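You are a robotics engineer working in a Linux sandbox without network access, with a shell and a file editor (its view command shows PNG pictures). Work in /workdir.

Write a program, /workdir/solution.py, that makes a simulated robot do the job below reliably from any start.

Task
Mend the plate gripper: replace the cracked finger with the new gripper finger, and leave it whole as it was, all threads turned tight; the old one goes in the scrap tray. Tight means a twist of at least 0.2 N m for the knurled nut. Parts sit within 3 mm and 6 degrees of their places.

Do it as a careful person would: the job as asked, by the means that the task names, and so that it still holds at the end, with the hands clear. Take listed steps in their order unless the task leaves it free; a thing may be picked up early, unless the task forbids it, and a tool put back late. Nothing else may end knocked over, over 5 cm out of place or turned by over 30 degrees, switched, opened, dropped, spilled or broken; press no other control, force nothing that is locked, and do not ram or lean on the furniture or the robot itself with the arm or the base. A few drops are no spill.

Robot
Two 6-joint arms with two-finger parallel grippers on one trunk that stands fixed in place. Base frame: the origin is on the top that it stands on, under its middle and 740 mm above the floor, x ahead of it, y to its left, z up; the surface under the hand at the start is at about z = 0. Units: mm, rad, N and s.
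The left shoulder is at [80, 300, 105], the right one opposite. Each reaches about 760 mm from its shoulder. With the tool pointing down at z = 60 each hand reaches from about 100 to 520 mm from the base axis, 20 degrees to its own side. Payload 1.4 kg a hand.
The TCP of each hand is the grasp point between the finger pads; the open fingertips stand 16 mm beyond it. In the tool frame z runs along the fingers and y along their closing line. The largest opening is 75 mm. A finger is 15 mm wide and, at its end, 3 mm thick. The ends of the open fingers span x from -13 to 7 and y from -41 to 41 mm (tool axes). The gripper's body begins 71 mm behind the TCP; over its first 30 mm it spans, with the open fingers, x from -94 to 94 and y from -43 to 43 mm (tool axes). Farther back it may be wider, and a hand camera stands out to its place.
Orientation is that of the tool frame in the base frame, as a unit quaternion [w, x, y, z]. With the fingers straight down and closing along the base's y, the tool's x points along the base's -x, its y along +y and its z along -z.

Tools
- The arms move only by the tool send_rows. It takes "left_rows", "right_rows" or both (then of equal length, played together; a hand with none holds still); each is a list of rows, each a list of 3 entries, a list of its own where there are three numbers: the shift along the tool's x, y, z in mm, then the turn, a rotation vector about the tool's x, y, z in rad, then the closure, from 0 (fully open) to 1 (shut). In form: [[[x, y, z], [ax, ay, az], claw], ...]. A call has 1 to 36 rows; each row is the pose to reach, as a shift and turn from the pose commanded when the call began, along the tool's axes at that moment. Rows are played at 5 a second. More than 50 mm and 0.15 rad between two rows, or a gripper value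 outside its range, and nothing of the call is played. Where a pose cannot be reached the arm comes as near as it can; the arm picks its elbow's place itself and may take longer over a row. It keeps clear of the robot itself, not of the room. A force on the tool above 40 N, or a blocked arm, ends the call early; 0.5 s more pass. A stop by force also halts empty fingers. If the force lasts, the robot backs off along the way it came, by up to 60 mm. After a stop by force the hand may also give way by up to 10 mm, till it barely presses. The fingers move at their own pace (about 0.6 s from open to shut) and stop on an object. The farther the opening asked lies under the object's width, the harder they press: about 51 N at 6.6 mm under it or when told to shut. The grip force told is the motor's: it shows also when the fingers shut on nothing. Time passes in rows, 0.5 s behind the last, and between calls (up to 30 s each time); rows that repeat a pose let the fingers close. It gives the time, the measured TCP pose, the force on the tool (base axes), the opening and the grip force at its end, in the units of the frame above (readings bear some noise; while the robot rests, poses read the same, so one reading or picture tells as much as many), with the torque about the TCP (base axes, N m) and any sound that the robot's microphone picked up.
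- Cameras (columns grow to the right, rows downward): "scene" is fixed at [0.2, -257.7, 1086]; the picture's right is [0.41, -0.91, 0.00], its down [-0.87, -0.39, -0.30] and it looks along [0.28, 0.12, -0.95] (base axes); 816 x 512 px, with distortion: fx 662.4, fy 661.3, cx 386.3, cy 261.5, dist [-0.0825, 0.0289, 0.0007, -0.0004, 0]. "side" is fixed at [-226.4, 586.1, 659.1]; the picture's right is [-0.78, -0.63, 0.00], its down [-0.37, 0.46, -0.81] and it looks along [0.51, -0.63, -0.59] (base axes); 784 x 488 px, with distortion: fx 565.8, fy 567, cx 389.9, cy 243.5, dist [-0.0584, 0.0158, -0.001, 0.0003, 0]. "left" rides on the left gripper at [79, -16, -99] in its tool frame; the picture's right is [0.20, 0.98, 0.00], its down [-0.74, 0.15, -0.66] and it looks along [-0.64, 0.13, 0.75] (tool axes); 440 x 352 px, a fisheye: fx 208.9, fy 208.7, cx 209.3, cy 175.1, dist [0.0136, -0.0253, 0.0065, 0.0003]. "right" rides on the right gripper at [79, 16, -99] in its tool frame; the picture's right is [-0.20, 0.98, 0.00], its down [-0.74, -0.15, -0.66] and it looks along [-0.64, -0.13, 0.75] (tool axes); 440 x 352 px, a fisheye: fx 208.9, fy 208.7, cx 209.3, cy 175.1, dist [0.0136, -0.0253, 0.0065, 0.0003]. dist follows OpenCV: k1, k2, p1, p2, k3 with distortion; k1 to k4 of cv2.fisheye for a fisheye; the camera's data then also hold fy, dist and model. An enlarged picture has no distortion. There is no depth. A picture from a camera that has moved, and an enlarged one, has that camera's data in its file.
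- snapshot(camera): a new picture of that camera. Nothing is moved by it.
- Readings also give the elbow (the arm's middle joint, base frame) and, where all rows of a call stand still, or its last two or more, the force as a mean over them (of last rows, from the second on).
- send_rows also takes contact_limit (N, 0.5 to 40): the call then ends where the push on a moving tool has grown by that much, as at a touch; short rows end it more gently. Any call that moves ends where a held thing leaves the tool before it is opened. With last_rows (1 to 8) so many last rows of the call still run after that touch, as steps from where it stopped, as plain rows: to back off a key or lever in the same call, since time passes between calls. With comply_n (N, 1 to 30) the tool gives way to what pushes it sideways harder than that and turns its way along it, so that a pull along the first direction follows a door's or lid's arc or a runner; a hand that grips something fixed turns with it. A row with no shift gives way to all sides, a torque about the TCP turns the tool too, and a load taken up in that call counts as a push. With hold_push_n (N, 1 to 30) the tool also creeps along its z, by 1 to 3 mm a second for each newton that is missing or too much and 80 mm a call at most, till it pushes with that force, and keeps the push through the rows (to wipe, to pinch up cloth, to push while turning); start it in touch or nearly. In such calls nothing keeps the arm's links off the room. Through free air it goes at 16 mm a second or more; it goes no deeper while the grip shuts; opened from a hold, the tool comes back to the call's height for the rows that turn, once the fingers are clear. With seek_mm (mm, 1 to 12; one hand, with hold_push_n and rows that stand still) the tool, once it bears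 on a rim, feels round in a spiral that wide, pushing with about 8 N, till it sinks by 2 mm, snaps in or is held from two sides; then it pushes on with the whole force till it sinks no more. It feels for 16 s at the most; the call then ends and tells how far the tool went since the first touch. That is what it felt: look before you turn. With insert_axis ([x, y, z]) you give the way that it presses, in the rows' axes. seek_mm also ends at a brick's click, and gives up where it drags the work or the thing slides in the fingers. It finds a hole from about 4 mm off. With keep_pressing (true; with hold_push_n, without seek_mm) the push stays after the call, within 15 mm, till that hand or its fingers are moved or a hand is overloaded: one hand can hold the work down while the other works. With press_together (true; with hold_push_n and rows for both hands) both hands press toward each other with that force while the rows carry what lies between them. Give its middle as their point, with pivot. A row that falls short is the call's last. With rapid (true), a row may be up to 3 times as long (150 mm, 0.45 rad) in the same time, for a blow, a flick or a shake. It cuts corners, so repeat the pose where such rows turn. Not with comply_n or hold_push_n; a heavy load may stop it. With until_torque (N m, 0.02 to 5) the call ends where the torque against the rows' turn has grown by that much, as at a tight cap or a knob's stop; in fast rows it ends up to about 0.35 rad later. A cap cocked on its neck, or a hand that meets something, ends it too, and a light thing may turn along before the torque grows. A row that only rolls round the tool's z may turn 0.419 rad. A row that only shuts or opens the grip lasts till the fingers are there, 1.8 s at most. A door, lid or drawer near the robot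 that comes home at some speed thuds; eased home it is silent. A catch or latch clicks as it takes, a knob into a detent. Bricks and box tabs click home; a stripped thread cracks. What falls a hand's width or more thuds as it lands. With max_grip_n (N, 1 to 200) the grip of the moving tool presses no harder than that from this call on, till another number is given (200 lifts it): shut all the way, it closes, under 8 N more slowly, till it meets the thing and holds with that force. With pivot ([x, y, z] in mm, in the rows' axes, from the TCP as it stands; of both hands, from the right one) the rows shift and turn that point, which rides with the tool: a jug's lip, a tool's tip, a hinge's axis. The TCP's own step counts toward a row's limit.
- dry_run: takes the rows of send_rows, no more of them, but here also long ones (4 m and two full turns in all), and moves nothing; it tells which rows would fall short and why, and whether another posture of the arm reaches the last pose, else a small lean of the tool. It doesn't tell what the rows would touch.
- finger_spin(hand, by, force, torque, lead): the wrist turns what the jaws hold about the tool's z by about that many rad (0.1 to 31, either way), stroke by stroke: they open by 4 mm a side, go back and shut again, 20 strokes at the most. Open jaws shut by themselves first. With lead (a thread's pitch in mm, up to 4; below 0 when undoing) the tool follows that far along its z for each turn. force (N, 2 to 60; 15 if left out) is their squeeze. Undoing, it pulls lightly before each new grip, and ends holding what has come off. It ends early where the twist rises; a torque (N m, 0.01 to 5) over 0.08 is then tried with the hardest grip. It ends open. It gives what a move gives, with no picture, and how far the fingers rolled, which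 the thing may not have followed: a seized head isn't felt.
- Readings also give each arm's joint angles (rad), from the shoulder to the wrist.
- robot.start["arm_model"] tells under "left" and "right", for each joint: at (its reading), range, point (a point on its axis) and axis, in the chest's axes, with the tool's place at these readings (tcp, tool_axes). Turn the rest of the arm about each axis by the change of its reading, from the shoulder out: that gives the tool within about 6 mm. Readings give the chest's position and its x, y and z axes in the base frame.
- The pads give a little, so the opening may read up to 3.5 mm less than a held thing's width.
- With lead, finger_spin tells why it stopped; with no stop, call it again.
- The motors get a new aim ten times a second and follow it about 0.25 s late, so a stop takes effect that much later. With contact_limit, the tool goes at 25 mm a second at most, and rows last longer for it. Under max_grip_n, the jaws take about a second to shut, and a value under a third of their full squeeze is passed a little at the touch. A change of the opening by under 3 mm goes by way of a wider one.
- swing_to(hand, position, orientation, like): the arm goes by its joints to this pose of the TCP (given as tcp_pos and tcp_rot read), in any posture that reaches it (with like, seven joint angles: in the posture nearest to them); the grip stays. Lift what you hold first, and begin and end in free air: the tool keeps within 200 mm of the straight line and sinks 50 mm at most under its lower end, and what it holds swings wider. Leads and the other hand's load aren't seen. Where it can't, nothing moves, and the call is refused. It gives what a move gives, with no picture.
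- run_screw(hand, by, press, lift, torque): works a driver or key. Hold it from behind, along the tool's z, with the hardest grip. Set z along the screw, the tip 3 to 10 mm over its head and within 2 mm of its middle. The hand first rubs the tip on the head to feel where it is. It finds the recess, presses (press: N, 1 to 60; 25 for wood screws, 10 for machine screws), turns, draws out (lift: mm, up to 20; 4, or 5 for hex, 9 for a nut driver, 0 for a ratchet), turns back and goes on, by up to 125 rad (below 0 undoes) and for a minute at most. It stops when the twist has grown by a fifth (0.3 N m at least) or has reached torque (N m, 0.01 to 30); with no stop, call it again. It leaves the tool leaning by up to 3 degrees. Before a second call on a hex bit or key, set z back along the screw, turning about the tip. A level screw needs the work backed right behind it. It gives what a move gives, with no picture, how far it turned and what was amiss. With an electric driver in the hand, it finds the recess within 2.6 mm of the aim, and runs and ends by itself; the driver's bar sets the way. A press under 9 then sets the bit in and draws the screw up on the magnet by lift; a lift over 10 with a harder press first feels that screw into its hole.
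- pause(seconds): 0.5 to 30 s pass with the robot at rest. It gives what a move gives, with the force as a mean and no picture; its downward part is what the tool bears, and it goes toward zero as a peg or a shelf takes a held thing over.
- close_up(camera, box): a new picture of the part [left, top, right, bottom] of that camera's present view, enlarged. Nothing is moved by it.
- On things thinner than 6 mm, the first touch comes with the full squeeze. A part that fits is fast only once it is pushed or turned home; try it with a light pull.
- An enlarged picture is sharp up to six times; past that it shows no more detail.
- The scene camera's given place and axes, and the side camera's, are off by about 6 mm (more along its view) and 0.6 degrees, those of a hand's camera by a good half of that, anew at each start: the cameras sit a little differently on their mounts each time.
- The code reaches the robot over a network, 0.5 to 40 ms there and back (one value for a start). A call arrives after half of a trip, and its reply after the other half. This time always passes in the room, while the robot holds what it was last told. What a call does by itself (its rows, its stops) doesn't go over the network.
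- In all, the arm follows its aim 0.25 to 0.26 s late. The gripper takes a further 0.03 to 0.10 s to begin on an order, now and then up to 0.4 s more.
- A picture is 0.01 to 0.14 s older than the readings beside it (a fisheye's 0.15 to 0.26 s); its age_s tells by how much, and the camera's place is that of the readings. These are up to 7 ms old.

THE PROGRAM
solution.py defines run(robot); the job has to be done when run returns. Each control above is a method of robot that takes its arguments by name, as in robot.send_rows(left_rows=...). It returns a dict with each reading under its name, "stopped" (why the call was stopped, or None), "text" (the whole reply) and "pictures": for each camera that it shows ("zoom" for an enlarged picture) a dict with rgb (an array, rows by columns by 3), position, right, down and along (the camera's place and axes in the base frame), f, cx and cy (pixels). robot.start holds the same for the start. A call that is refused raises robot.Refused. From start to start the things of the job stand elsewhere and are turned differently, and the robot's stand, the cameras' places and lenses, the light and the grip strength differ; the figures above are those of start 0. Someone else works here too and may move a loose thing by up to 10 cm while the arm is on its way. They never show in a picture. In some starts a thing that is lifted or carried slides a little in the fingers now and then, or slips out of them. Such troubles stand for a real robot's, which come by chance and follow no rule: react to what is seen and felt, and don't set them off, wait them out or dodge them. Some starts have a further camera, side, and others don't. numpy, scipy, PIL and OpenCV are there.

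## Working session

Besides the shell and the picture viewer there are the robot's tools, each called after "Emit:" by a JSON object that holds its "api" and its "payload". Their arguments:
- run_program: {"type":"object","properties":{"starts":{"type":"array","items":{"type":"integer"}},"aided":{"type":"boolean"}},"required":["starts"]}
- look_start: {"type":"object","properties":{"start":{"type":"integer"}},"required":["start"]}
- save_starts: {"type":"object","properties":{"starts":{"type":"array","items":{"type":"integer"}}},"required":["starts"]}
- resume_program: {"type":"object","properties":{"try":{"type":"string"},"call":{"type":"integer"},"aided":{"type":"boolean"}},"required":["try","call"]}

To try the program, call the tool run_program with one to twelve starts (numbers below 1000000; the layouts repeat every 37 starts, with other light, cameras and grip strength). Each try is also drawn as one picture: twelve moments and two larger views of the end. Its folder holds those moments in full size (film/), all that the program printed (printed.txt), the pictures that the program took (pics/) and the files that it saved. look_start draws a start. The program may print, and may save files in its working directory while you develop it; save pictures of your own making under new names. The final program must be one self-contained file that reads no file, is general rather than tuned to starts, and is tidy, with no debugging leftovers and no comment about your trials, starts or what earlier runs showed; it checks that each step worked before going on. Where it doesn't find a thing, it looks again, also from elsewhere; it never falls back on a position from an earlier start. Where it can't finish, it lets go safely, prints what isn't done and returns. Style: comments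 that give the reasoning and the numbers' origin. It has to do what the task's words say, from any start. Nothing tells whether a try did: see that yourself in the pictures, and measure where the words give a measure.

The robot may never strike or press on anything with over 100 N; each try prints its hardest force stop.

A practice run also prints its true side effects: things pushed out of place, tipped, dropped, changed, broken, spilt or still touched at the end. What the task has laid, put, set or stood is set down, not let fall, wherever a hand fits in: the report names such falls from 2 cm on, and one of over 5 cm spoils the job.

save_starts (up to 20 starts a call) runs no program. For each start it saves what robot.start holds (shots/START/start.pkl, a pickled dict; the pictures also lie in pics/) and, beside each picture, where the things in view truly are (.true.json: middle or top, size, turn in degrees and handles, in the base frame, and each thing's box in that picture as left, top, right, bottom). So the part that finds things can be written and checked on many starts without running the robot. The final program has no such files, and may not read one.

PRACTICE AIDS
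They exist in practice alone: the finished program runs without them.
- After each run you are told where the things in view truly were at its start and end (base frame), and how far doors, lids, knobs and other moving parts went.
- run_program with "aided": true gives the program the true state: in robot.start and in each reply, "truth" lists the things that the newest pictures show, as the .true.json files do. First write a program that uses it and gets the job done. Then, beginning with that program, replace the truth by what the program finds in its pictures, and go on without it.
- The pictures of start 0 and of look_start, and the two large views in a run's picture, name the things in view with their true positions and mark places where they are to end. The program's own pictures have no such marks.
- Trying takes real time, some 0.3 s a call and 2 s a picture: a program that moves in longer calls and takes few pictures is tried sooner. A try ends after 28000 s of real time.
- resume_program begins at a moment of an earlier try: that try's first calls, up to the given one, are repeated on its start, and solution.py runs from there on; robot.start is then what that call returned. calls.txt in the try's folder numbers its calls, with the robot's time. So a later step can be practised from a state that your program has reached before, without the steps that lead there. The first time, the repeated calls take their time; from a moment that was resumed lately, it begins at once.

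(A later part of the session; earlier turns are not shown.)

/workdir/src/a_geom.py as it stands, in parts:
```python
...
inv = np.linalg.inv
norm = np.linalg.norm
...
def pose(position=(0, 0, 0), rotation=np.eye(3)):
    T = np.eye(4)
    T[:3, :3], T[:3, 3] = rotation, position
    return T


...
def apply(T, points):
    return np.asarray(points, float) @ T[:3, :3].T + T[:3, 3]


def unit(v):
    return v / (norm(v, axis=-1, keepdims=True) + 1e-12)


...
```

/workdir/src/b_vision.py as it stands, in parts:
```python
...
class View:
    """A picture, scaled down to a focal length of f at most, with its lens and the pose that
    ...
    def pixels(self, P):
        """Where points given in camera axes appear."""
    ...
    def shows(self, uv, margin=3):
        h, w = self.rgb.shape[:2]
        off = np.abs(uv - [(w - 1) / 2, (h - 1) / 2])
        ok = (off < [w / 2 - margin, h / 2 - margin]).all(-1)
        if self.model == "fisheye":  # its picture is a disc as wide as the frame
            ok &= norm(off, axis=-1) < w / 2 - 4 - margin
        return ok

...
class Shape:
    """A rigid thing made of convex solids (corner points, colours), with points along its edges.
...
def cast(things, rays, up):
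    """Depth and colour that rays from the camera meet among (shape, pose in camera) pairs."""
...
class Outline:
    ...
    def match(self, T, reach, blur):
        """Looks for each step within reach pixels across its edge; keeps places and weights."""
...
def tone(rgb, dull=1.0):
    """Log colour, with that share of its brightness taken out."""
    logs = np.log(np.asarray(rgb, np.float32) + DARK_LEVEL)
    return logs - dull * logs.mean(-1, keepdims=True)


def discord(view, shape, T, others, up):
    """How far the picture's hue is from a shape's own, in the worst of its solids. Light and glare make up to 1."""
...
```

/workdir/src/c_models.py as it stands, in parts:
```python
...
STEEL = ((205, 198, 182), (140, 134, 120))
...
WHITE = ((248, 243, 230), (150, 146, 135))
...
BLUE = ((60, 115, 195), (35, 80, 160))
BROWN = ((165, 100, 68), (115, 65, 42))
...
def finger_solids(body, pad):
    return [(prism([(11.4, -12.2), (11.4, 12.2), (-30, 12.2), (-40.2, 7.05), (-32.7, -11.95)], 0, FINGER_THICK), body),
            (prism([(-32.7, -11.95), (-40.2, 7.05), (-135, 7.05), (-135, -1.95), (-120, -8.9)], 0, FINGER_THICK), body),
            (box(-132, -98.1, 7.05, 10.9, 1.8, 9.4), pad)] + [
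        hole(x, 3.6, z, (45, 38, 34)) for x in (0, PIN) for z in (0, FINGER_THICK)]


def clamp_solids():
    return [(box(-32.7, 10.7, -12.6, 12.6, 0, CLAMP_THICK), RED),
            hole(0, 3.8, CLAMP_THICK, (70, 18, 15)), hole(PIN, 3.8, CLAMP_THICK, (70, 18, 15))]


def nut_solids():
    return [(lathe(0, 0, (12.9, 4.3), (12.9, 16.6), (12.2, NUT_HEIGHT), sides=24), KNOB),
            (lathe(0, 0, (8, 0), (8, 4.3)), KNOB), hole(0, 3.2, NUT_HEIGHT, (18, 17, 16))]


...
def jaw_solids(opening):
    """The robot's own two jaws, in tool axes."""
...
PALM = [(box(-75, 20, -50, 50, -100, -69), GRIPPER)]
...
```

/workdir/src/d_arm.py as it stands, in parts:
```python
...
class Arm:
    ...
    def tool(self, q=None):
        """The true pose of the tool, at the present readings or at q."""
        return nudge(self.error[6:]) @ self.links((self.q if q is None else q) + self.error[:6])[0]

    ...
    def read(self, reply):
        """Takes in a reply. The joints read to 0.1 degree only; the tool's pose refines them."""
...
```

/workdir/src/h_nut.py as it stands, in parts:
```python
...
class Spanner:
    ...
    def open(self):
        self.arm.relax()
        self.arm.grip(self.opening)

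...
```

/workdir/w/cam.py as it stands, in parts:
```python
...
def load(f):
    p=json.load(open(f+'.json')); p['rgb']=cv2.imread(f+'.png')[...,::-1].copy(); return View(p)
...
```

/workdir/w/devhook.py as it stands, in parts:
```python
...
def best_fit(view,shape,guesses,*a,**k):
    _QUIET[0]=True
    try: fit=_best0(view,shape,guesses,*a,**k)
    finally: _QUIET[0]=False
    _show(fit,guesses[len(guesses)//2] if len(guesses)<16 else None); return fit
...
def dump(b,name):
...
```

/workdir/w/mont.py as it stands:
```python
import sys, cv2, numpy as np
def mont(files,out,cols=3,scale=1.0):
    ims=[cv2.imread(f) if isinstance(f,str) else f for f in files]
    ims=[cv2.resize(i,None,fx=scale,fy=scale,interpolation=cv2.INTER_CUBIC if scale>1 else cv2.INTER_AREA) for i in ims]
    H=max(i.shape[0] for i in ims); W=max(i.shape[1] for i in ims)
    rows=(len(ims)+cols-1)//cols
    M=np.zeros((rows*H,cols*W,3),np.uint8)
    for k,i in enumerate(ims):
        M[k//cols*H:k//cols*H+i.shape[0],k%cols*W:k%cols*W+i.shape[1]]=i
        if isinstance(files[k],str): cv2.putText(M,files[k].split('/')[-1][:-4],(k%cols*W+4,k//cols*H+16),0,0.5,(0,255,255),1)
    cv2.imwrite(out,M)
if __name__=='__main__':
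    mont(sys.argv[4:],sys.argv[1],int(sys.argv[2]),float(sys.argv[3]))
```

```bash
cd /workdir; awk '/put_on clamp t=412/,/put_on knurled/' runs/044_start151/trace.txt | grep -v 'locate' | cut -c1-220; echo ....; awk '/do_up_nut/,0' runs/044_start151/trace.txt | tail -42 | cut -c1-200
```

```text
> put_on clamp t=412.6
  plan clamp  0.00: ('left', 'final', array([427., 142.,  47.]), 136, 'grip', array([-11. ,   0. ,  16.2,  -3. ,   0. ,   0.8]))
> pick left clamp  t=412.6
   fit081 [253] measure clamp 0.74/111 d [-2.9 -2.1  0.1] [-0.3  1.6 -0.3]
   fit082 [253] measure clamp 0.72/111 d [-3.  -2.2  0. ] [-0.2  1.7 -0.4]
   fit083 [256] measure clamp 0.85/112 d [-0.4  0.2  0. ] [ 0.1  0.2 -0.3]
   fit084 [259] measure clamp 0.86/114 d [ 0.  -0.2  0.1] [-0. -0.  0.]
   fit085 [270] measure clamp 0.88/105 d [ 2.5 -0.2  0.2] [-0.2 -1.7 -0.1]
> insert left clamp  t=445.4
   fit087 [274] measure clamp 0.82/95 d [-1.1 -0.2 -0.6] [-0.5  0.3 -0.1]
   fit089 [278] measure clamp 0.83/96 d [0.4 0.1 0.2] [-0.1 -0.1 -0.2]
   fit091 [281] measure clamp 0.80/94 d [0.3 0.1 0.2] [-0.1 -0.1 -0.2]
> set_aside clamp t=456.3
  plan clamp  10.00: ('left', 'final', array([372., -92.,   0.]), 136, 'grip', array([-11.2,   0.1,  16.7,  -3. ,  -0. ,   0.8]))
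> lay left clamp  t=456.3
   fit092 [284] measure clamp 0.82/98 d [0.6 0.1 0.3] [ 0.5 -0.2 -0. ]
   fit094 [291] measure clamp 0.84/114 d [-7.4  1.2 -0.2] [ 0.4  1.4 -0.5]
> put_on clamp t=470.2
  plan clamp  0.00: ('left', 'final', array([427., 142.,  47.]), 136, 'grip', array([-11. ,   0. ,  16.2,  -3.1,   0. ,   0.4]))
> pick left clamp  t=470.2
   fit096 [296] measure clamp 0.82/108 d [3.  0.1 0.6] [ 0.1  0.2 -0.2]
   fit098 [300] measure clamp 0.86/113 d [ 0.6 -0.4  0. ] [-0.   0.  -0.2]
   fit100 [304] measure clamp 0.83/114 d [0.2 0.9 0.6] [-0.1 -0.1  0.2]
   fit102 [316] measure clamp 0.79/95 d [2.1 0.1 0.8] [-0.3 -2.3  0.1]
   fit103 [316] measure clamp 0.81/114 d [2.8 0.2 1.4] [-0.6 -2.7  0.3]
> insert left clamp  t=494.1
   fit105 [320] measure clamp 0.75/93 d [-0.2  0.  -0.2] [-0.  -0.1 -0.2]
   fit106 [320] measure clamp 0.75/100 d [-0. -0.  0.] [-0.6 -0.2  0.3]
   fit108 [324] measure clamp 0.71/83 d [0.3 0.1 0.3] [ 0.2 -0.1  0. ]
   fit109 [324] measure clamp 0.72/91 d [0.3 0.1 0.3] [ 0.1 -0.1  0.2]
   fit111 [329] measure clamp 0.72/68 d [-0.1 -0.  -0. ] [-0.1 -0.  -0. ]
   fit112 [329] measure clamp 0.70/89 d [1.9 0.4 1.7] [-1.5 -1.1  1.2]
  lower left clamp  70.00 63.00 66.50: (True, 't', 508.2, array([ 0.42, -0.05, 11.95,  0.  , -0.01, -0.  ]), ([426.0, 152.0, 62.0], 45.0, 1))
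   fit114 [333] measure clamp 0.71/78 d [-0.2 -0.  -0.1] [ 0.2  0.  -0. ]
   fit115 [333] measure clamp 0.73/93 d [1.8 0.4 1.6] [-1.6 -1.   1.3]
   fit117 [339] measure clamp 0.79/77 d [0.9 0.1 1. ] [ 0.3  0.2 -0. ]
   fit118 [339] measure clamp 0.69/94 d [2.7 0.4 2.5] [-0.8 -0.7  0.5]
   fit120 [345] measure clamp 0.77/75 d [0.9 0.1 0.9] [ 0.1 -0.1 -0.1]
   fit121 [345] measure clamp 0.70/98 d [2.9 0.5 2.7] [-1.3 -1.2  0.7]
   fit123 [351] measure clamp 0.76/71 d [1.  0.2 1. ] [-0.1 -0.3 -0.1]
   fit124 [351] measure clamp 0.73/98 d [2.7 0.5 2.5] [-1.2 -1.3  0.8]
   fit126 [357] measure clamp 0.77/77 d [1.  0.2 1. ] [-0.  -0.3  0.1]
   fit127 [357] measure clamp 0.56/70 d [3.4 1.4 4.6] [ 0.2  6.4 -0.9]
  lower left clamp  56.00 44.30 50.30: (False, 't', 541.8, array([-0.87, -0.42, 10.7 , -0.02,  0.02,  0.  ]), ([425.0, 152.0, 62.0], 45.0, 2))
> set_aside clamp t=544.7
  plan clamp  10.00: ('left', 'final', array([372., -92.,   0.]), 136, 'grip', array([-10.7,   0.2,  16.6,   3.1,   0. ,  -0.5]))
> lay left clamp  t=544.7
   fit129 [362] measure clamp 0.86/101 d [-0.9 -0.7 -1.1] [-0.4  2.1  0.2]
   fit131 [369] measure clamp 0.80/107 d [-1.4  2.8  0.5] [ 0.3  1.3 -0.4]
   fit132 [369] measure clamp 0.89/140 d [2.  3.8 4.3] [-0.4 -0.2  0.2]
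> put_on clamp t=558.0
  plan clamp  0.00: ('left', 'final', array([427., 142.,  47.]), 136, 'grip', array([-11. ,   0. ,  16.2,  -3.1,   0. ,   0.4]))
> pick left clamp  t=558.0
   fit134 [374] measure clamp 0.84/112 d [0.3 0.2 0.4] [ 0.2  0.2 -0.1]
   fit136 [386] measure clamp 0.78/96 d [0.9 0.  1.6] [ 0.  -1.5  0.1]
   fit137 [386] measure clamp 0.82/111 d [1.9 0.3 2.6] [-0.3 -2.1  0.4]
> insert left clamp  t=576.4
   fit139 [390] measure clamp 0.79/97 d [0.1 0.  0.1] [-0.3 -0.3  0.1]
   fit140 [390] measure clamp 0.78/109 d [0.7 0.1 0.6] [-0.9 -0.5  0.8]
   fit142 [394] measure clamp 0.76/91 d [0.1 0.1 0. ] [ 0.2 -0.1 -0. ]
   fit143 [394] measure clamp 0.81/99 d [ 0.3 -0.3  0.2] [-1.6 -0.1  1.9]
   fit145 [399] measure clamp 0.78/98 d [0.  0.  0.1] [-0.2 -0.   0.1]
   fit146 [399] measure clamp 0.81/105 d [0.5 0.  0.4] [-0.6 -0.2  0.5]
   fit148 [405] measure clamp 0.79/92 d [ 0.4 -0.   0.5] [-0.2 -0.5  0.4]
   fit149 [405] measure clamp 0.79/96 d [0.8 0.1 0.8] [-0.6 -0.7  0.6]
  lower left clamp  70.00 63.00 66.50: (True, 't', 599.2, array([ 0.5 ,  0.35, 11.82, -0.  , -0.03, -0.01]), ([425.0, 151.0, 62.0], 44.0, 1))
   fit151 [409] measure clamp 0.74/88 d [-0.  0. -0.] [ 0.2 -0.  -0.2]
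   fit152 [409] measure clamp 0.71/85 d [0.5 0.1 0.4] [-0.4 -0.2  0.2]
   fit154 [415] measure clamp 0.75/88 d [1.2 0.3 1.2] [-0.2 -0.2 -0.1]
   fit155 [415] measure clamp 0.61/74 d [2.4 1.1 3.7] [ 0.6  7.8 -1.7]
   fit157 [421] measure clamp 0.75/77 d [0.9 0.  0.9] [0.1 0.2 0. ]
   fit158 [421] measure clamp 0.66/88 d [2.9 0.5 2.7] [-0.7 -0.9  0.7]
   fit160 [427] measure clamp 0.73/73 d [0.8 0.1 0.9] [ 0.3 -0.  -0.3]
   fit161 [427] measure clamp 0.69/91 d [3.  0.5 2.7] [-1.2 -1.2  0.9]
   fit163 [433] measure clamp 0.76/74 d [0.6 0.1 0.7] [ 0.4 -0.2  0.2]
   fit164 [433] measure clamp 0.58/73 d [3.1 1.3 4.3] [ 0.3  6.7 -1.3]
  lower left clamp  56.00 44.30 50.30: (False, 't', 633.9, array([-0.78, -0.39, 10.7 , -0.  ,  0.02,  0.01]), ([425.0, 152.0, 62.0], 45.0, 1))
> set_aside clamp t=636.8
  plan clamp  10.00: ('left', 'final', array([372., -92.,   0.]), 135, 'grip', array([-11.4,   0.4,  16.6,   3.1,  -0. ,  -0.5]))
> lay left clamp  t=636.8
   fit166 [438] measure clamp 0.84/99 d [-0.9 -0.6 -1.1] [-0.4  1.8  0. ]
   fit168 [445] measure clamp 0.78/105 d [-0.6  1.1  0.5] [ 0.3  1.3 -0.5]
   fit169 [445] measure clamp 0.87/137 d [3.  2.1 4.2] [-0.6 -0.1  0.1]
> put_on clamp t=650.8
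  plan clamp  0.00: ('left', 'final', array([427., 142.,  47.]), 136, 'grip', array([-11. ,   0. ,  16.2,  -3.1,   0. ,   0.4]))
> pick left clamp  t=650.8
   fit171 [450] measure clamp 0.81/112 d [0.1 0.1 0.5] [ 0.2  0.3 -0.1]
   fit173 [458] measure clamp 0.81/100 d [2.4 0.1 0.7] [ 0.3 -2.1 -0.2]
> insert left clamp  t=664.5
   fit175 [462] measure clamp 0.73/88 d [0.2 0.1 0.2] [ 0.1 -0.3 -0. ]
   fit176 [462] measure clamp 0.78/100 d [0.4 0.  0.3] [-0.4 -0.4  0.4]
   fit178 [466] measure clamp 0.77/95 d [ 0.1 -0.   0.1] [-0.3 -0.   0.1]
   fit179 [466] measure clamp 0.81/106 d [0.3 0.  0.3] [-0.1 -0.1  0.1]
   fit181 [471] measure clamp 0.72/86 d [-0.3 -0.1 -0.2] [ 0.   0.1 -0.1]
   fit182 [471] measure clamp 0.74/95 d [-0.1 -0.2 -0. ] [-0.6 -0.   0.7]
   fit184 [477] measure clamp 0.75/83 d [ 0.5 -0.   0.5] [-0.4 -0.4  0.6]
   fit185 [477] measure clamp 0.69/81 d [1.  0.1 1. ] [-0.7 -0.6  0.8]
  lower left clamp  70.00 63.00 66.50: (True, 't', 686.2, array([ 0.59,  0.43, 11.88, -0.01, -0.02, -0.01]), ([425.0, 151.0, 62.0], 44.0, 0))
   fit187 [481] measure clamp 0.75/85 d [-0.2  0.1 -0.2] [ 0.6  0.1 -0.5]
   fit188 [481] measure clamp 0.71/82 d [0.5 0.2 0.4] [ 0.  -0.2 -0.3]
   fit190 [487] measure clamp 0.70/74 d [1.  0.1 1.1] [-0.3 -0.7  0.2]
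   fit191 [487] measure clamp 0.58/55 d [4.5 0.6 2.8] [-2.5 -5.7  2.6]
  lower left clamp  56.00 44.30 50.30: (True, 't', 697.0, array([ 1.25, -0.09,  2.05, -0.01, -0.01,  0.01]), ([425.0, 152.0, 52.0], 45.0, 0))
   fit193 [493] measure clamp 0.86/84 d [ 0.2 -0.5  0.4] [0.1 0.8 0.4]
  seated clamp 0.00: (np.True_, array([ 0.19, -0.45,  0.38,  0.  ,  0.01,  0.01]), ([425.0, 152.0, 52.0], 45.0, 0))
> put_on knurled nut t=702.5
....
    swing to -3.87: yaw -3.86 h 0.8 dz -0.1 M -0.10 w 25.8
  tighten 0.38 inf: -0.01 h0.7
   fit220 [650] locate  0.78/457 d [-0.   0.1 -0.1] [-0.2 -0.  -0.1]
    swing to -1.12: yaw -1.12 h 0.7 dz 0.1 M -0.12 w 25.4
    swing to -1.67: yaw -1.66 h 0.7 dz 0.3 M -0.11 w 25.6
    swing to -2.23: yaw -2.21 h 0.6 dz -0.2 M -0.14 w 25.7
    swing to -2.74: yaw -2.72 h 0.5 dz -0.1 M -0.12 w 25.7
    swing to -3.27: yaw -3.26 h 0.5 dz 0.7 M -0.15 w 25.7
    swing to -3.77: yaw -3.75 h 0.4 dz -0.7 M -0.15 w 25.6
    swing to -3.88: yaw -3.85 h 0.3 dz -0.1 M -0.19 w 25.6
  tighten 0.38 inf: 0.14 h0.3
    swing to -1.12: yaw -1.11 h 0.3 dz -0.3 M -0.12 w 25.1
    swing to -1.72: yaw -1.68 h 0.3 dz 0.2 M -0.23 w 25.1
    swing to -2.12: yaw -2.09 h 0.2 dz -0.0 M -0.26 w 25.1
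    swing to -2.49: yaw -2.44 h 0.1 dz 0.1 M -0.28 w 25.1
    swing to -2.82: yaw -2.71 h 0.1 dz 0.8 M -0.94 w 25.1
  tighten 0.38 inf: 0.85 h0.0
    swing to -1.12: yaw -1.07 h 0.0 dz 0.1 M -0.63 w 25.4
  tighten 0.38 inf: 0.56 h0.0
   fit221 [684] locate  0.79/515 d [0.7 0.6 0.1] [ 0.6 -0.1  0.2]
   fit222 [684] measure knurled nut 0.65/65 d [ 0.1 -0.   0.8] [-0.3  0.3 -0.1]
  seated knurled nut: (np.True_, array([ 0.12, -0.04,  0.8 , -0.01,  0.01, -0.  ]), ([417.0, 160.0, 65.0], 28.0, 0))
> check_other_nut  t=1009.4
  widest_stroke left: [-3.9 -1.2]
  widest_stroke right: [-3.4 -2.9]
   fit223 [688] locate  0.81/501 d [-0.9  1.  -2.7] [ 0.5 -0.  -0.1]
   fit224 [691] locate  0.80/590 d [-0.1  0.2 -0. ] [ 0.1  0.2 -0.1]
   fit225 [691] measure other knurled nut 0.76/69 d [ 0.1 -0.2 -0.1] [ -0.2   0.2 -23.5]
   fit226 [694] locate  0.75/512 d [-0.1 -1.  -0.7] [ 0.2 -0.   0.1]
    swing to -1.41: yaw -1.39 h 0.0 dz 0.1 M -0.24 w 25.4
    swing to -1.72: yaw -1.68 h 0.0 dz 0.1 M -0.40 w 25.4
  tighten 0.35 0.40: 0.30 h0.0
> review  t=1029.1
   fit227 [704] confirm leaflet 0.98/120 d [-0.1  0.3  0.4] [ 0.  -0.1  0. ]
   fit228 [705] confirm scrap tray 0.88/271 d [0.1 0.1 0.3] [ 0.2 -0.  -0. ]
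   fit229 [706] confirm spares rest 0.97/146 d [ 0.1  0.  -0.5] [-0.1 -0.  -0. ]
   fit230 [707] confirm cracked finger 0.97/265 d [ 0.  -0.3  0.7] [-0.5 -0.5 -0.2]
> stand_down  t=1038.5
  undone : ([array([0., 0., 0., 0., 0., 0.]), array([  9.21, -21.56,  -3.29,   0.  ,  -0.01,  -0.01])], array([427.4, 142. ,   0. ]), np.float64(135.5))
The plate gripper is mended.
t 1038.5
calls 707 cpu 157
```

```bash
cd /workdir; grep -n -B14 -A10 "left the tool" runs/044_start138/trace.txt | head -60 | cut -c1-260; echo; awk '/do_up_nut/,0' runs/044_start133/trace.txt | tail -32 | cut -c1-200
```

```text
19-    swing to 2.75: yaw 2.70 h 0.6 dz 3.1 M 0.07 w 25.9
20-    swing to 2.75: yaw 2.73 h 1.2 dz 0.4 M 0.07 w 25.9
21-    swing to 2.75: yaw 2.71 h 1.2 dz 1.9 M 0.12 w 25.6
22-    swing to 2.75: yaw 2.70 h 1.8 dz 2.8 M 0.10 w 25.8
23-    swing to 2.75: yaw 2.73 h 2.4 dz 0.6 M 0.08 w 25.8
24-   fit013 [62] locate  0.83/392 d [-1.3  1.6  1.4] [ 0.  -0.2  0.3]
25-    swing to 2.75: yaw 2.70 h 2.4 dz 2.1 M 0.08 w 25.9
26-    swing to 2.75: yaw 2.70 h 3.0 dz 2.0 M 0.12 w 25.7
27-    swing to 2.75: yaw 2.71 h 3.6 dz 1.7 M 0.08 w 25.4
28-    swing to 2.75: yaw 2.71 h 4.2 dz 2.0 M 0.08 w 25.5
29-   fit014 [88] locate  0.84/429 d [ 0.5 -0.2  0.1] [ 0.  -0.  -0.1]
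30-    swing to 2.75: yaw 2.71 h 4.8 dz 2.6 M 0.10 w 25.5
31-    swing to 2.75: yaw 2.71 h 5.4 dz 2.2 M 0.06 w 25.3
32-    swing to -1.05: yaw -1.05 h 6.0 dz 0.9 M -0.00 w 25.2
33:   [104] ('send_rows', 227.6, ['stopped in row 21 (right hand): the held thing left the tool; the commanded pose is now the measured one'])
34-    swing to 2.75: yaw 2.74 h 6.0 dz -0.0 M -0.00 w 0.0
35-!! Lost [] in undo_nut check_grip t 232.1
36-> review  t=232.1
37-   fit015 [112] confirm leaflet 1.00/146 d [ 0.1  0.  -1.6] [-0.   1.2  0. ]
38-   fit016 [113] confirm scrap tray 0.82/264 d [-0.2 -0.3 -1.7] [ 0.1 -0.2 -0.1]
39-   fit017 [114] confirm spares rest 0.93/197 d [-0.1 -0.2 -0.9] [-0.7  0.3  0. ]
40-   fit018 [115] confirm new finger 0.83/259 d [ 0.2  0.4 -1.4] [0.1 0.2 0.1]
41-> undo_nut  t=247.9
42-  widest_stroke right: [-1.1  2.7]
43-  widest_stroke left: [-1.5  1. ]
--
77-   fit041 [189] measure cracked finger 0.91/169 d [-1.4 -0.4  0.7] [ 0.1 -0.  -0.5]
78-   fit042 [193] locate  0.77/402 d [-0.3  2.7 -5.2] [ 0.6 -0.8  0. ]
79-   fit043 [193] measure scrap tray 0.75/237 d [ 0.1 -0.5  0.9] [-1.6  0.3  0.7]
80-> lay left cracked finger  t=369.4
81-   fit044 [197] locate  0.67/243 d [ 0.1 -2.2 -2.3] [ 0.4 -0.7  0.3]
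82-   fit045 [197] measure cracked finger 0.86/180 d [0.  0.4 0.3] [ 0.1 -0.1  0.2]
83-   fit046 [204] locate  0.59/231 d [ 1.  -2.5  0.2] [-0.5 -0.8  0.7]
84-   fit047 [204] measure cracked finger 0.82/160 d [-5.8 -2.   0.8] [-0.6 -0.6  2. ]
85-> put_on new finger t=380.1
86-  plan new finger  0.00: ('right', 'final', array([311., -11.,  37.]), 0, 'grip', array([-57.5,  -2. ,   8.4,   0. ,   3.1,   0. ]))
87-> pick right new finger  t=380.1
88-   fit048 [209] measure new finger 0.86/200 d [-4.7  2.9  0.6] [ 0.3 -0.3  0. ]
89-   fit049 [219] measure new finger 0.88/155 d [-0.2 -1.7 -0.4] [ 0.3  1.  -1.9]
90-> insert right new finger  t=405.8
91:   [220] ('send_rows', 409.1, ['heard: thud', 'stopped in row 12 (right hand): the held thing left the tool; the commanded pose is now the measured one'])
92-!! Lost ['new finger'] in insert send t 409.8
93-> review  t=409.8
94-   fit050 [224] confirm leaflet 1.00/146 d [ 0.1 -0.  -0.2] [0. 0. 0.]
95-   fit051 [225] confirm scrap tray 0.78/293 d [ 1.6  7.5 -1.3] [ 1.5 -0.7  1.7]
96-   fit052 [226] confirm spares rest 0.86/198 d [-0.  0.  0.] [0.  0.2 0. ]
97-   fit053 [227] confirm knurled nut 0.08/8 d [ 8.4 -6.1 -0.3] [ 0.2 -0.2 -0.3]
98-   fit054 [229] hunt knurled nut 0.22/11 d [0. 0. 0.] [0. 0. 0.]
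99-   fit055 [230] hunt knurled nut 0.71/66 d [0. 0. 0.] [0. 0. 0.]
100-   fit056 [231] confirm knurled nut 0.77/65 d [0. 0. 0.] [0. 0. 0.]
101-   fit057 [232] confirm knurled nut 0.73/69 d [0. 0. 0.] [0. 0. 0.]

  tighten 0.38 inf: 0.06 h0.2
    swing to 2.35: yaw 2.36 h 0.2 dz -0.1 M -0.16 w 25.5
    swing to 1.78: yaw 1.82 h 0.2 dz 0.4 M -0.39 w 25.5
    swing to 1.58: yaw 1.64 h 0.1 dz -0.1 M -0.50 w 25.4
  tighten 0.38 inf: 0.39 h0.1
    swing to 2.35: yaw 2.37 h 0.1 dz 0.2 M -0.25 w 25.3
    swing to 1.93: yaw 1.96 h 0.1 dz 0.0 M -0.25 w 25.3
    swing to 1.52: yaw 1.61 h 0.0 dz -0.0 M -0.83 w 26.1
  tighten 0.38 inf: 0.73 h0.0
   fit087 [399] locate  0.73/607 d [-0.9 -2.8  0.7] [-0.  -0.1 -0.3]
   fit088 [399] measure knurled nut 0.72/52 d [-0.2  0.1  0.1] [-0.2 -0.9  0.1]
  seated knurled nut: (np.True_, array([-0.21,  0.06,  0.09, -0.  , -0.02,  0.  ]), ([268.0, -108.0, 65.0], 32.0, 0))
> check_other_nut  t=677.0
  widest_stroke left: [-1.6  0.9]
  widest_stroke right: [-1.   2.8]
   fit089 [403] locate  0.78/436 d [1.1 3.  0.9] [-0.3 -1.   0.4]
   fit090 [406] locate  0.72/537 d [ 0.2 -0.1  0.2] [-0.1 -0.3  0. ]
   fit091 [406] measure other knurled nut 0.80/74 d [ 0.1 -0.4  0.1] [ -0.1   0.2 -35. ]
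   fit092 [409] locate  0.75/390 d [ 0.  -0.1 -0. ] [-0.3 -0.2 -0.2]
    swing to 2.60: yaw 2.62 h 0.0 dz -0.0 M -0.22 w 25.5
    swing to 2.29: yaw 2.33 h 0.0 dz 0.0 M -0.39 w 25.6
  tighten 0.35 0.40: 0.25 h0.0
> review  t=700.5
   fit093 [420] confirm leaflet 1.00/146 d [-0.  -0.   1.4] [-0.   0.8 -0. ]
   fit094 [421] confirm scrap tray 0.76/244 d [-2.   6.6 -1.4] [ 0.7 -0.3 -0.4]
   fit095 [422] confirm spares rest 0.92/231 d [ 0.  -0.1 -1.7] [-0.3 -0.1 -0. ]
   fit096 [423] confirm cracked finger 0.98/325 d [-0.7 -1.4 -1.6] [-0.8  0.4 -0.1]
> stand_down  t=714.6
  undone : ([array([-9.99, -8.33,  2.48,  0.  , -0.01, -0.  ]), array([0., 0., 0., 0., 0., 0.])], array([ 274.7, -114.8,    0. ]), np.float64(0.6))
The plate gripper is mended.
t 714.6
calls 423 cpu 84
```

```bash
cd /workdir; cat w/calls.py; python3 w/calls.py 044_start151 left 324 358 clamp | cut -c1-220; echo; python3 w/calls.py 044_start151 left 472 492 clamp | cut -c1-220
```

```text
import pickle,numpy as np,sys
from scipy.spatial.transform import Rotation
np.set_printoptions(precision=1,suppress=True,linewidth=200)
run,side,a,b=sys.argv[1:5]; name=sys.argv[5] if len(sys.argv)>5 else 'knurled nut'
L=pickle.load(open(f'/workdir/runs/{run}/log.pkl','rb'))
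for i in range(int(a),int(b)+1):
    n,k,r=L[i]
    if not isinstance(r,dict) or side+'_tcp_pos' not in r: continue
    p=np.array(r[side+'_tcp_pos']); R=Rotation.from_quat(np.roll(r[side+'_tcp_rot'],-1)).as_matrix()
    ts=[t for t in r.get('truth',[]) if t['name']==name]; t=min(ts,key=lambda t:np.linalg.norm(np.array(t['centre'])-p)) if ts else {}
    print(i,n[:4],len(k.get(side+'_rows',[])),p,'q6 %.2f'%r[side+'_joint angles'][6],'F',np.round(r[side+'_contact_force']),'M %.2f'%(np.array(r[side+'_torque'])@R[:,2]),'w',r[side+'_gripper_width'],'|',t.get('centre'),t.get('yaw'),t.get('tilt') or '',(r.get('stopped') or '')[11:17],(r.get('stopped') or '').split(': ')[-1][4:14])
325 send 3 [426.  150.7  86.1] q6 -0.42 F [ 1.  1. -2.] M -0.08 w 24.8 | None None   
326 send 4 [425.6 150.3  74.1] q6 -0.42 F [-0.  0.  3.] M -0.09 w 24.8 | None None   
327 paus 0 [425.5 150.1  73.9] q6 -0.42 F [-0.  1.  2.] M -0.05 w 24.8 | None None   
330 send 6 [425.3 150.4  74.1] q6 -0.42 F [ 5. -1. 10.] M 0.05 w 24.8 | None None   
331 paus 0 [425.3 150.4  74.1] q6 -0.42 F [ 5. -1. 10.] M 0.07 w 24.8 | None None   
334 send 3 [425.4 150.7  74. ] q6 -0.42 F [-8.  2. -1.] M -0.10 w 24.8 | None None   
335 send 6 [425.3 150.5  72.9] q6 -0.41 F [ 4. -0. 15.] M 0.04 w 24.8 | None None   
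336 send 10 [425.3 150.5  72.9] q6 -0.42 F [ 3.  0. 14.] M 0.12 w 24.8 | None None   
337 paus 0 [425.4 150.5  72.9] q6 -0.42 F [ 3.  0. 14.] M 0.10 w 24.8 | None None   
340 send 3 [425.5 150.7  73.7] q6 -0.42 F [-8.  3. -1.] M -0.01 w 24.8 | None None   
341 send 6 [425.4 150.6  73. ] q6 -0.41 F [ 4. -1. 15.] M 0.06 w 24.8 | None None   
342 send 10 [425.2 150.3  72.8] q6 -0.42 F [-0.  2. 13.] M 0.10 w 24.8 | None None   
343 paus 0 [425.2 150.3  72.8] q6 -0.41 F [ 0.  1. 14.] M 0.10 w 24.8 | None None   
346 send 3 [426.1 152.1  73.6] q6 -0.41 F [-8.  2. -2.] M 0.03 w 24.8 | None None   
347 send 6 [425. 150.  73.] q6 -0.41 F [ 3. -1. 15.] M 0.02 w 24.8 | None None   
348 send 10 [424.8 149.9  73. ] q6 -0.42 F [ 2.  0. 14.] M 0.10 w 24.8 | None None   
349 paus 0 [424.8 149.9  73. ] q6 -0.42 F [ 2.  1. 15.] M 0.10 w 24.8 | None None   
352 send 3 [426.1 152.2  73.6] q6 -0.41 F [-8.  2. -2.] M 0.07 w 24.8 | None None   
353 send 6 [424.9 150.2  72.7] q6 -0.41 F [ 3.  0. 16.] M 0.07 w 24.8 | None None   
354 send 10 [424.7 150.1  72.7] q6 -0.42 F [ 3.  0. 16.] M 0.13 w 24.8 | None None   
355 paus 0 [424.7 150.1  72.7] q6 -0.41 F [ 3. -0. 16.] M 0.04 w 24.8 | None None   
358 send 6 [423.  152.4  89. ] q6 -0.42 F [-10.   2.  -3.] M -0.07 w 24.8 | None None   

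472 send 3 [426.4 150.3  87.3] q6 -0.42 F [-4.  2. -3.] M 0.11 w 25.0 | None None   
473 send 5 [425.5 149.3  74.8] q6 -0.42 F [-0.  1.  4.] M 0.08 w 25.0 | None None   
474 send 10 [424.8 149.   73.6] q6 -0.43 F [2. 0. 6.] M 0.11 w 25.0 | None None   
475 paus 0 [424.8 148.9  73.6] q6 -0.43 F [2. 1. 7.] M 0.12 w 25.0 | None None   
478 send 6 [425.4 151.4  73.9] q6 -0.43 F [ 5. -2. 10.] M 0.11 w 25.0 | None None   
479 paus 0 [425.5 151.4  73.9] q6 -0.43 F [ 4. -2. 10.] M 0.07 w 25.0 | None None   
482 send 3 [425.9 152.1  73.9] q6 -0.43 F [-8.  2. -2.] M 0.10 w 25.0 | None None   
483 send 6 [425.6 153.   63.4] q6 -0.42 F [ 2. -2. 10.] M 0.07 w 25.0 | None None   
484 send 10 [426.1 152.8  63.4] q6 -0.42 F [ 0. -1.  8.] M 0.09 w 25.0 | None None   
485 paus 0 [426.1 152.8  63.4] q6 -0.42 F [1. 0. 8.] M 0.07 w 25.0 | None None   
488 send 1 [425.7 151.5  64.3] q6 -0.42 F [-2.  0.  0.] M -0.01 w 25.0 | None None   
489 send 3 [425.9 152.   64.4] q6 -0.42 F [-0. -1. -0.] M 0.03 w 43.0 | None None   
490 send 5 [424.3 153.4  87.9] q6 -0.42 F [ 0. -1. -4.] M -0.08 w 43.0 | None None   
491 paus 0 [424.  153.6  88. ] q6 -0.42 F [-0. -0. -4.] M -0.11 w 43.0 | None None   
```

```bash
cd /workdir; cd runs/044_start151; python3 ../../w/mont.py ../../w/m.png 3 0.8 fit087.jpg fit089.jpg fit091.jpg fit117.jpg fit126.jpg fit190.jpg
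```

```text
(no output)
```

View /workdir/w/m.png

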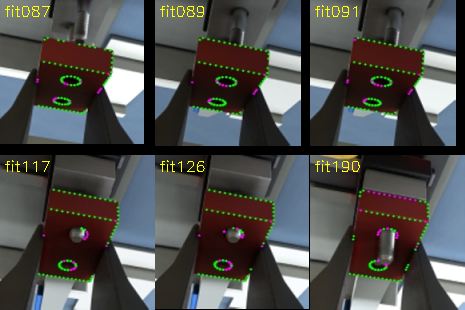

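```bash
cd /workdir; cat > w/t51.py <<'E'
import sys,glob,pickle,re,numpy as np
src=''.join(open(f).read() for f in sorted(glob.glob('/workdir/src/[a-z]_*.py'))); exec(src)
shapes={'clamp':Shape(clamp_solids(),2.0,True),'knurled nut':Shape(nut_solids(),2.0,True),'new finger':Shape(finger_solids(WHITE,BLUE),2.0,True),'cracked finger':Shape(finger_solids(STEEL,BROWN),2.0,True)}
out=[]
for d in sorted(sum([glob.glob('/workdir/runs/%s_*'%p) for p in sys.argv[1:]],[])):
    try: L=pickle.load(open(d+'/log.pkl','rb'))
    except Exception as e: continue
    for l in open(d+'/trace.txt'):
        m=re.match(r'\s+fit\d+ \[(\d+)\] measure (.*) ([\d.]+)/(\d+) d \[(.*?)\]',l)
        if not m or m[2] not in shapes or float(m[3])<0.6: continue
        if norm([float(x) for x in m[5].split()])>1.5: continue
        i=int(m[1])
        while L[i][0]!='close_up': i-=1
        n,k,r=L[i]; side=k['camera']; tool,eye,op=r['_arms'][0 if side=='right' else 1]
        W=dict(r['_things'])[m[2]]; cam=tool@eye; T=inv(cam)@W
        v=View(r['pictures']['zoom'])
        others=[(Shape(jaw_solids(op)+PALM,500),inv(eye))]
        held=norm(apply(W,shapes[m[2]].middle)-tool[:3,3])<22
        dc=discord(v,shapes[m[2]],T,others,cam[2,:3])
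        P=apply(T,shapes[m[2]].cores[0]); uv=v.pixels(P); ok=v.shows(uv); c,rw=uv[ok].round().astype(int).T
        out.append((m[2],held,dc,d[-12:],i,np.median(v.rgb[rw,c],axis=0)))
pickle.dump(out,open('/workdir/w/disc.pkl','wb'))
for nm in shapes:
    for h in (False,True):
        x=sorted([o for o in out if o[0]==nm and o[1]==h],key=lambda o:-o[2])
        if x: print(nm,h,len(x),np.percentile([o[2] for o in x],[50,90,99]).round(2),[(round(o[2],2),o[3],o[4],o[5].tolist()) for o in x[:3]])
E
python3 w/t51.py 043 044 042 041 2>&1 | cut -c1-330
```

```text
clamp False 46 [0.4  0.58 0.77] [(np.float32(0.78), '044_start151', 259, [67.0, 28.5, 24.0]), (np.float32(0.76), '044_start151', 256, [71.0, 30.0, 25.0]), (np.float32(0.62), '044_start151', 299, [68.5, 23.0, 18.5])]
clamp True 135 [0.58 0.81 1.  ] [(np.float32(1.02), '044_start151', 277, [33.5, 14.5, 10.5]), (np.float32(1.0), '044_start151', 273, [40.0, 19.0, 14.0]), (np.float32(1.0), '044_start151', 280, [36.0, 16.5, 13.0])]
knurled nut False 50 [0.07 0.37 0.38] [(np.float32(0.39), '044_start134', 30, [68.5, 56.0, 47.0]), (np.float32(0.38), '044_start134', 282, [60.0, 48.0, 40.0]), (np.float32(0.38), '044_start134', 278, [59.5, 48.5, 40.0])]
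knurled nut True 67 [0.09 0.35 0.42] [(np.float32(0.47), '044_start139', 311, [44.0, 45.0, 43.0]), (np.float32(0.39), '044_start134', 311, [55.0, 43.5, 36.0]), (np.float32(0.38), '044_start134', 291, [63.0, 52.0, 42.5])]
new finger False 26 [0.6  0.96 1.37] [(np.float32(1.47), '044_start133', 166, [62.5, 60.5, 49.0]), (np.float32(1.07), '044_start138', 330, [48.5, 48.5, 45.0]), (np.float32(0.96), '044_start141', 221, [61.5, 55.5, 47.0])]
new finger True 57 [0.32 0.46 0.69] [(np.float32(0.73), '044_start134', 204, [45.5, 27.5, 20.0]), (np.float32(0.66), '044_start134', 195, [43.0, 33.5, 26.0]), (np.float32(0.66), '044_start134', 191, [47.5, 38.5, 30.5])]
cracked finger False 13 [0.6  0.89 0.94] [(np.float32(0.94), '044_start142', 170, [45.0, 40.0, 31.5]), (np.float32(0.9), '044_start141', 150, [53.0, 46.5, 36.5]), (np.float32(0.87), '044_start137', 143, [87.0, 75.0, 57.5])]
cracked finger True 27 [0.42 0.67 0.82] [(np.float32(0.83), '044_start139', 161, [36.0, 35.0, 30.5]), (np.float32(0.81), '044_start143', 166, [40.0, 38.0, 32.0]), (np.float32(0.81), '044_start143', 166, [40.0, 38.0, 32.0])]
```

```bash
cd /workdir; cat > w/t52.py <<'E'
import sys,glob,pickle,re,numpy as np
src=''.join(open(f).read() for f in sorted(glob.glob('/workdir/src/[a-z]_*.py'))); exec(src)
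shapes={'clamp':Shape(clamp_solids(),2.0,True),'knurled nut':Shape(nut_solids(),2.0,True),'new finger':Shape(finger_solids(WHITE,BLUE),2.0,True),'cracked finger':Shape(finger_solids(STEEL,BROWN),2.0,True)}
def disc2(view, shape, T, others, up):
    worst = 0.0
    for core in shape.cores:
        P = apply(T, core)
        uv, (depth, colour) = view.pixels(P), cast([(shape, T)], unit(P), up)
        seen = view.shows(uv) & (depth < cast(others, unit(P), up)[0])
        if seen.sum() > 3:
            columns, rows = uv[seen].round().astype(int).T
            shown, own = view.rgb[rows, columns].astype(float), colour[seen]
            own = tone(own * np.minimum(2 * shown.sum(1) / own.sum(1), 1)[:, None])
            off = norm(tone(shown) - own, axis=1)
            worst = max(worst, np.median(off / (0.3 + 0.2 * norm(own, axis=1))))
    return worst
out=[]
for d in sorted(sum([glob.glob('/workdir/runs/%s_*'%p) for p in sys.argv[1:]],[])):
    try: L=pickle.load(open(d+'/log.pkl','rb'))
    except Exception as e: continue
    for l in open(d+'/trace.txt'):
        m=re.match(r'\s+fit\d+ \[(\d+)\] measure (.*) ([\d.]+)/(\d+) d \[(.*?)\]',l)
        if not m or m[2] not in shapes or float(m[3])<0.6 or 'nut' in m[2]: continue
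        i=int(m[1])
        while L[i][0]!='close_up': i-=1
        n,k,r=L[i]; side=k['camera']; tool,eye,op=r['_arms'][0 if side=='right' else 1]
        W=dict(r['_things'])[m[2]]; cam=tool@eye; T=inv(cam)@W; sh=shapes[m[2]]
        v=View(r['pictures']['zoom']); v=View(r['pictures']['zoom'],apply(T,sh.middle)[2]/0.5)
        others=[(Shape(jaw_solids(op)+PALM,500),inv(eye))]
        held=abs(op-sh.corners[:,1].ptp() if False else 0)==0 and norm(apply(inv(tool)@W,sh.points),axis=1).min()<17
        if held and m[2]!='clamp': continue
        fr=inv(cam)@pose(apply(W,sh.middle))
        f=best_fit(v,sh,[T],fr,12,[8,8,2,.03,.03,.15],others,cam[2,:3])
        if not f or f.share<0.6: continue
        wrong={'new finger':'cracked finger','cracked finger':'new finger'}.get(m[2])
        a=(v,sh,f.T,others,cam[2,:3]); w=(v,shapes[wrong],f.T,others,cam[2,:3]) if wrong else a
        out.append((m[2],held,discord(*a),disc2(*a),discord(*w),disc2(*w),d[-12:],i))
for nm in shapes:
    for h in (False,True):
        x=sorted([o for o in out if o[0]==nm and o[1]==h],key=lambda o:-o[2])
        if x:
            A=np.array([o[2:6] for o in x],float); print(nm,h,len(x),'old',np.percentile(A[:,0],[50,90,100]).round(2),'new',np.percentile(A[:,1],[50,90,100]).round(2),'| wrong old',np.percentile(A[:,2],[0,10,50]).round(2),'new',np.percentile(A[:,3],[0,10,50]).round(2),[o[6:] for o in x[:2]])
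E
python3 w/t52.py 043 044 042 041 2>&1 | cut -c1-330
```

```text
clamp False 76 old [0.39 0.55 0.79] new [0.31 0.48 0.73] | wrong old [0.06 0.27 0.39] new [0.06 0.25 0.31] [('044_start151', 259), ('044_start151', 256)]
clamp True 163 old [0.6  0.81 1.03] new [0.36 0.5  0.83] | wrong old [0.17 0.42 0.6 ] new [0.13 0.27 0.36] [('044_start151', 277), ('044_start151', 280)]
new finger False 40 old [0.37 0.49 0.68] new [0.34 0.46 0.68] | wrong old [1.99 2.22 2.33] new [1.99 2.22 2.32] [('044_start134', 176), ('044_start134', 210)]
cracked finger False 37 old [0.46 0.58 0.75] new [0.46 0.56 0.61] | wrong old [1.82 1.92 2.02] new [1.51 1.91 2.  ] [('044_start151', 153), ('044_start151', 179)]
```

```bash
cd /workdir; cat > w/t53.py <<'E'
import sys,glob,re,collections
st=collections.defaultdict(list)
for d in sorted(sum([glob.glob('/workdir/runs/%s_*'%p) for p in sys.argv[1:]],[])):
    try: T=open(d+'/trace.txt').read().split('\n')
    except: continue
    calls=[]; skip=0
    for l in T:
        if l.startswith('> insert'): calls=[]; skip=2
        m=re.match(r'\s+fit\d+ \[(\d+)\] measure',l)
        if m and m[1] not in calls: calls.append(m[1])
        m=re.match(r'\s+lower (\w+) (.*?)  ([\d.]+) .*\((True|False)',l)
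        if m:
            st[(m[2],m[3])].append(str(len(calls)-skip)+('' if m[4]=='True' else 'F')); calls=[]; skip=0
for k,v in st.items(): print(k,sorted(collections.Counter(v).items()))
E
python3 w/t53.py 037 038 039 040 041 042 043 044
```

```text
('new finger', '70.00') [('1', 15), ('2', 4), ('3', 3), ('5', 1)]
('new finger', '56.00') [('1', 20), ('2', 2), ('3', 1)]
('clamp', '70.00') [('1', 13), ('2', 9), ('3', 2), ('4', 2)]
('clamp', '56.00') [('1', 13), ('2', 10), ('3', 1), ('5F', 2)]
('knurled nut', '70.00') [('1', 14), ('2', 5), ('3', 2), ('4', 2)]
```

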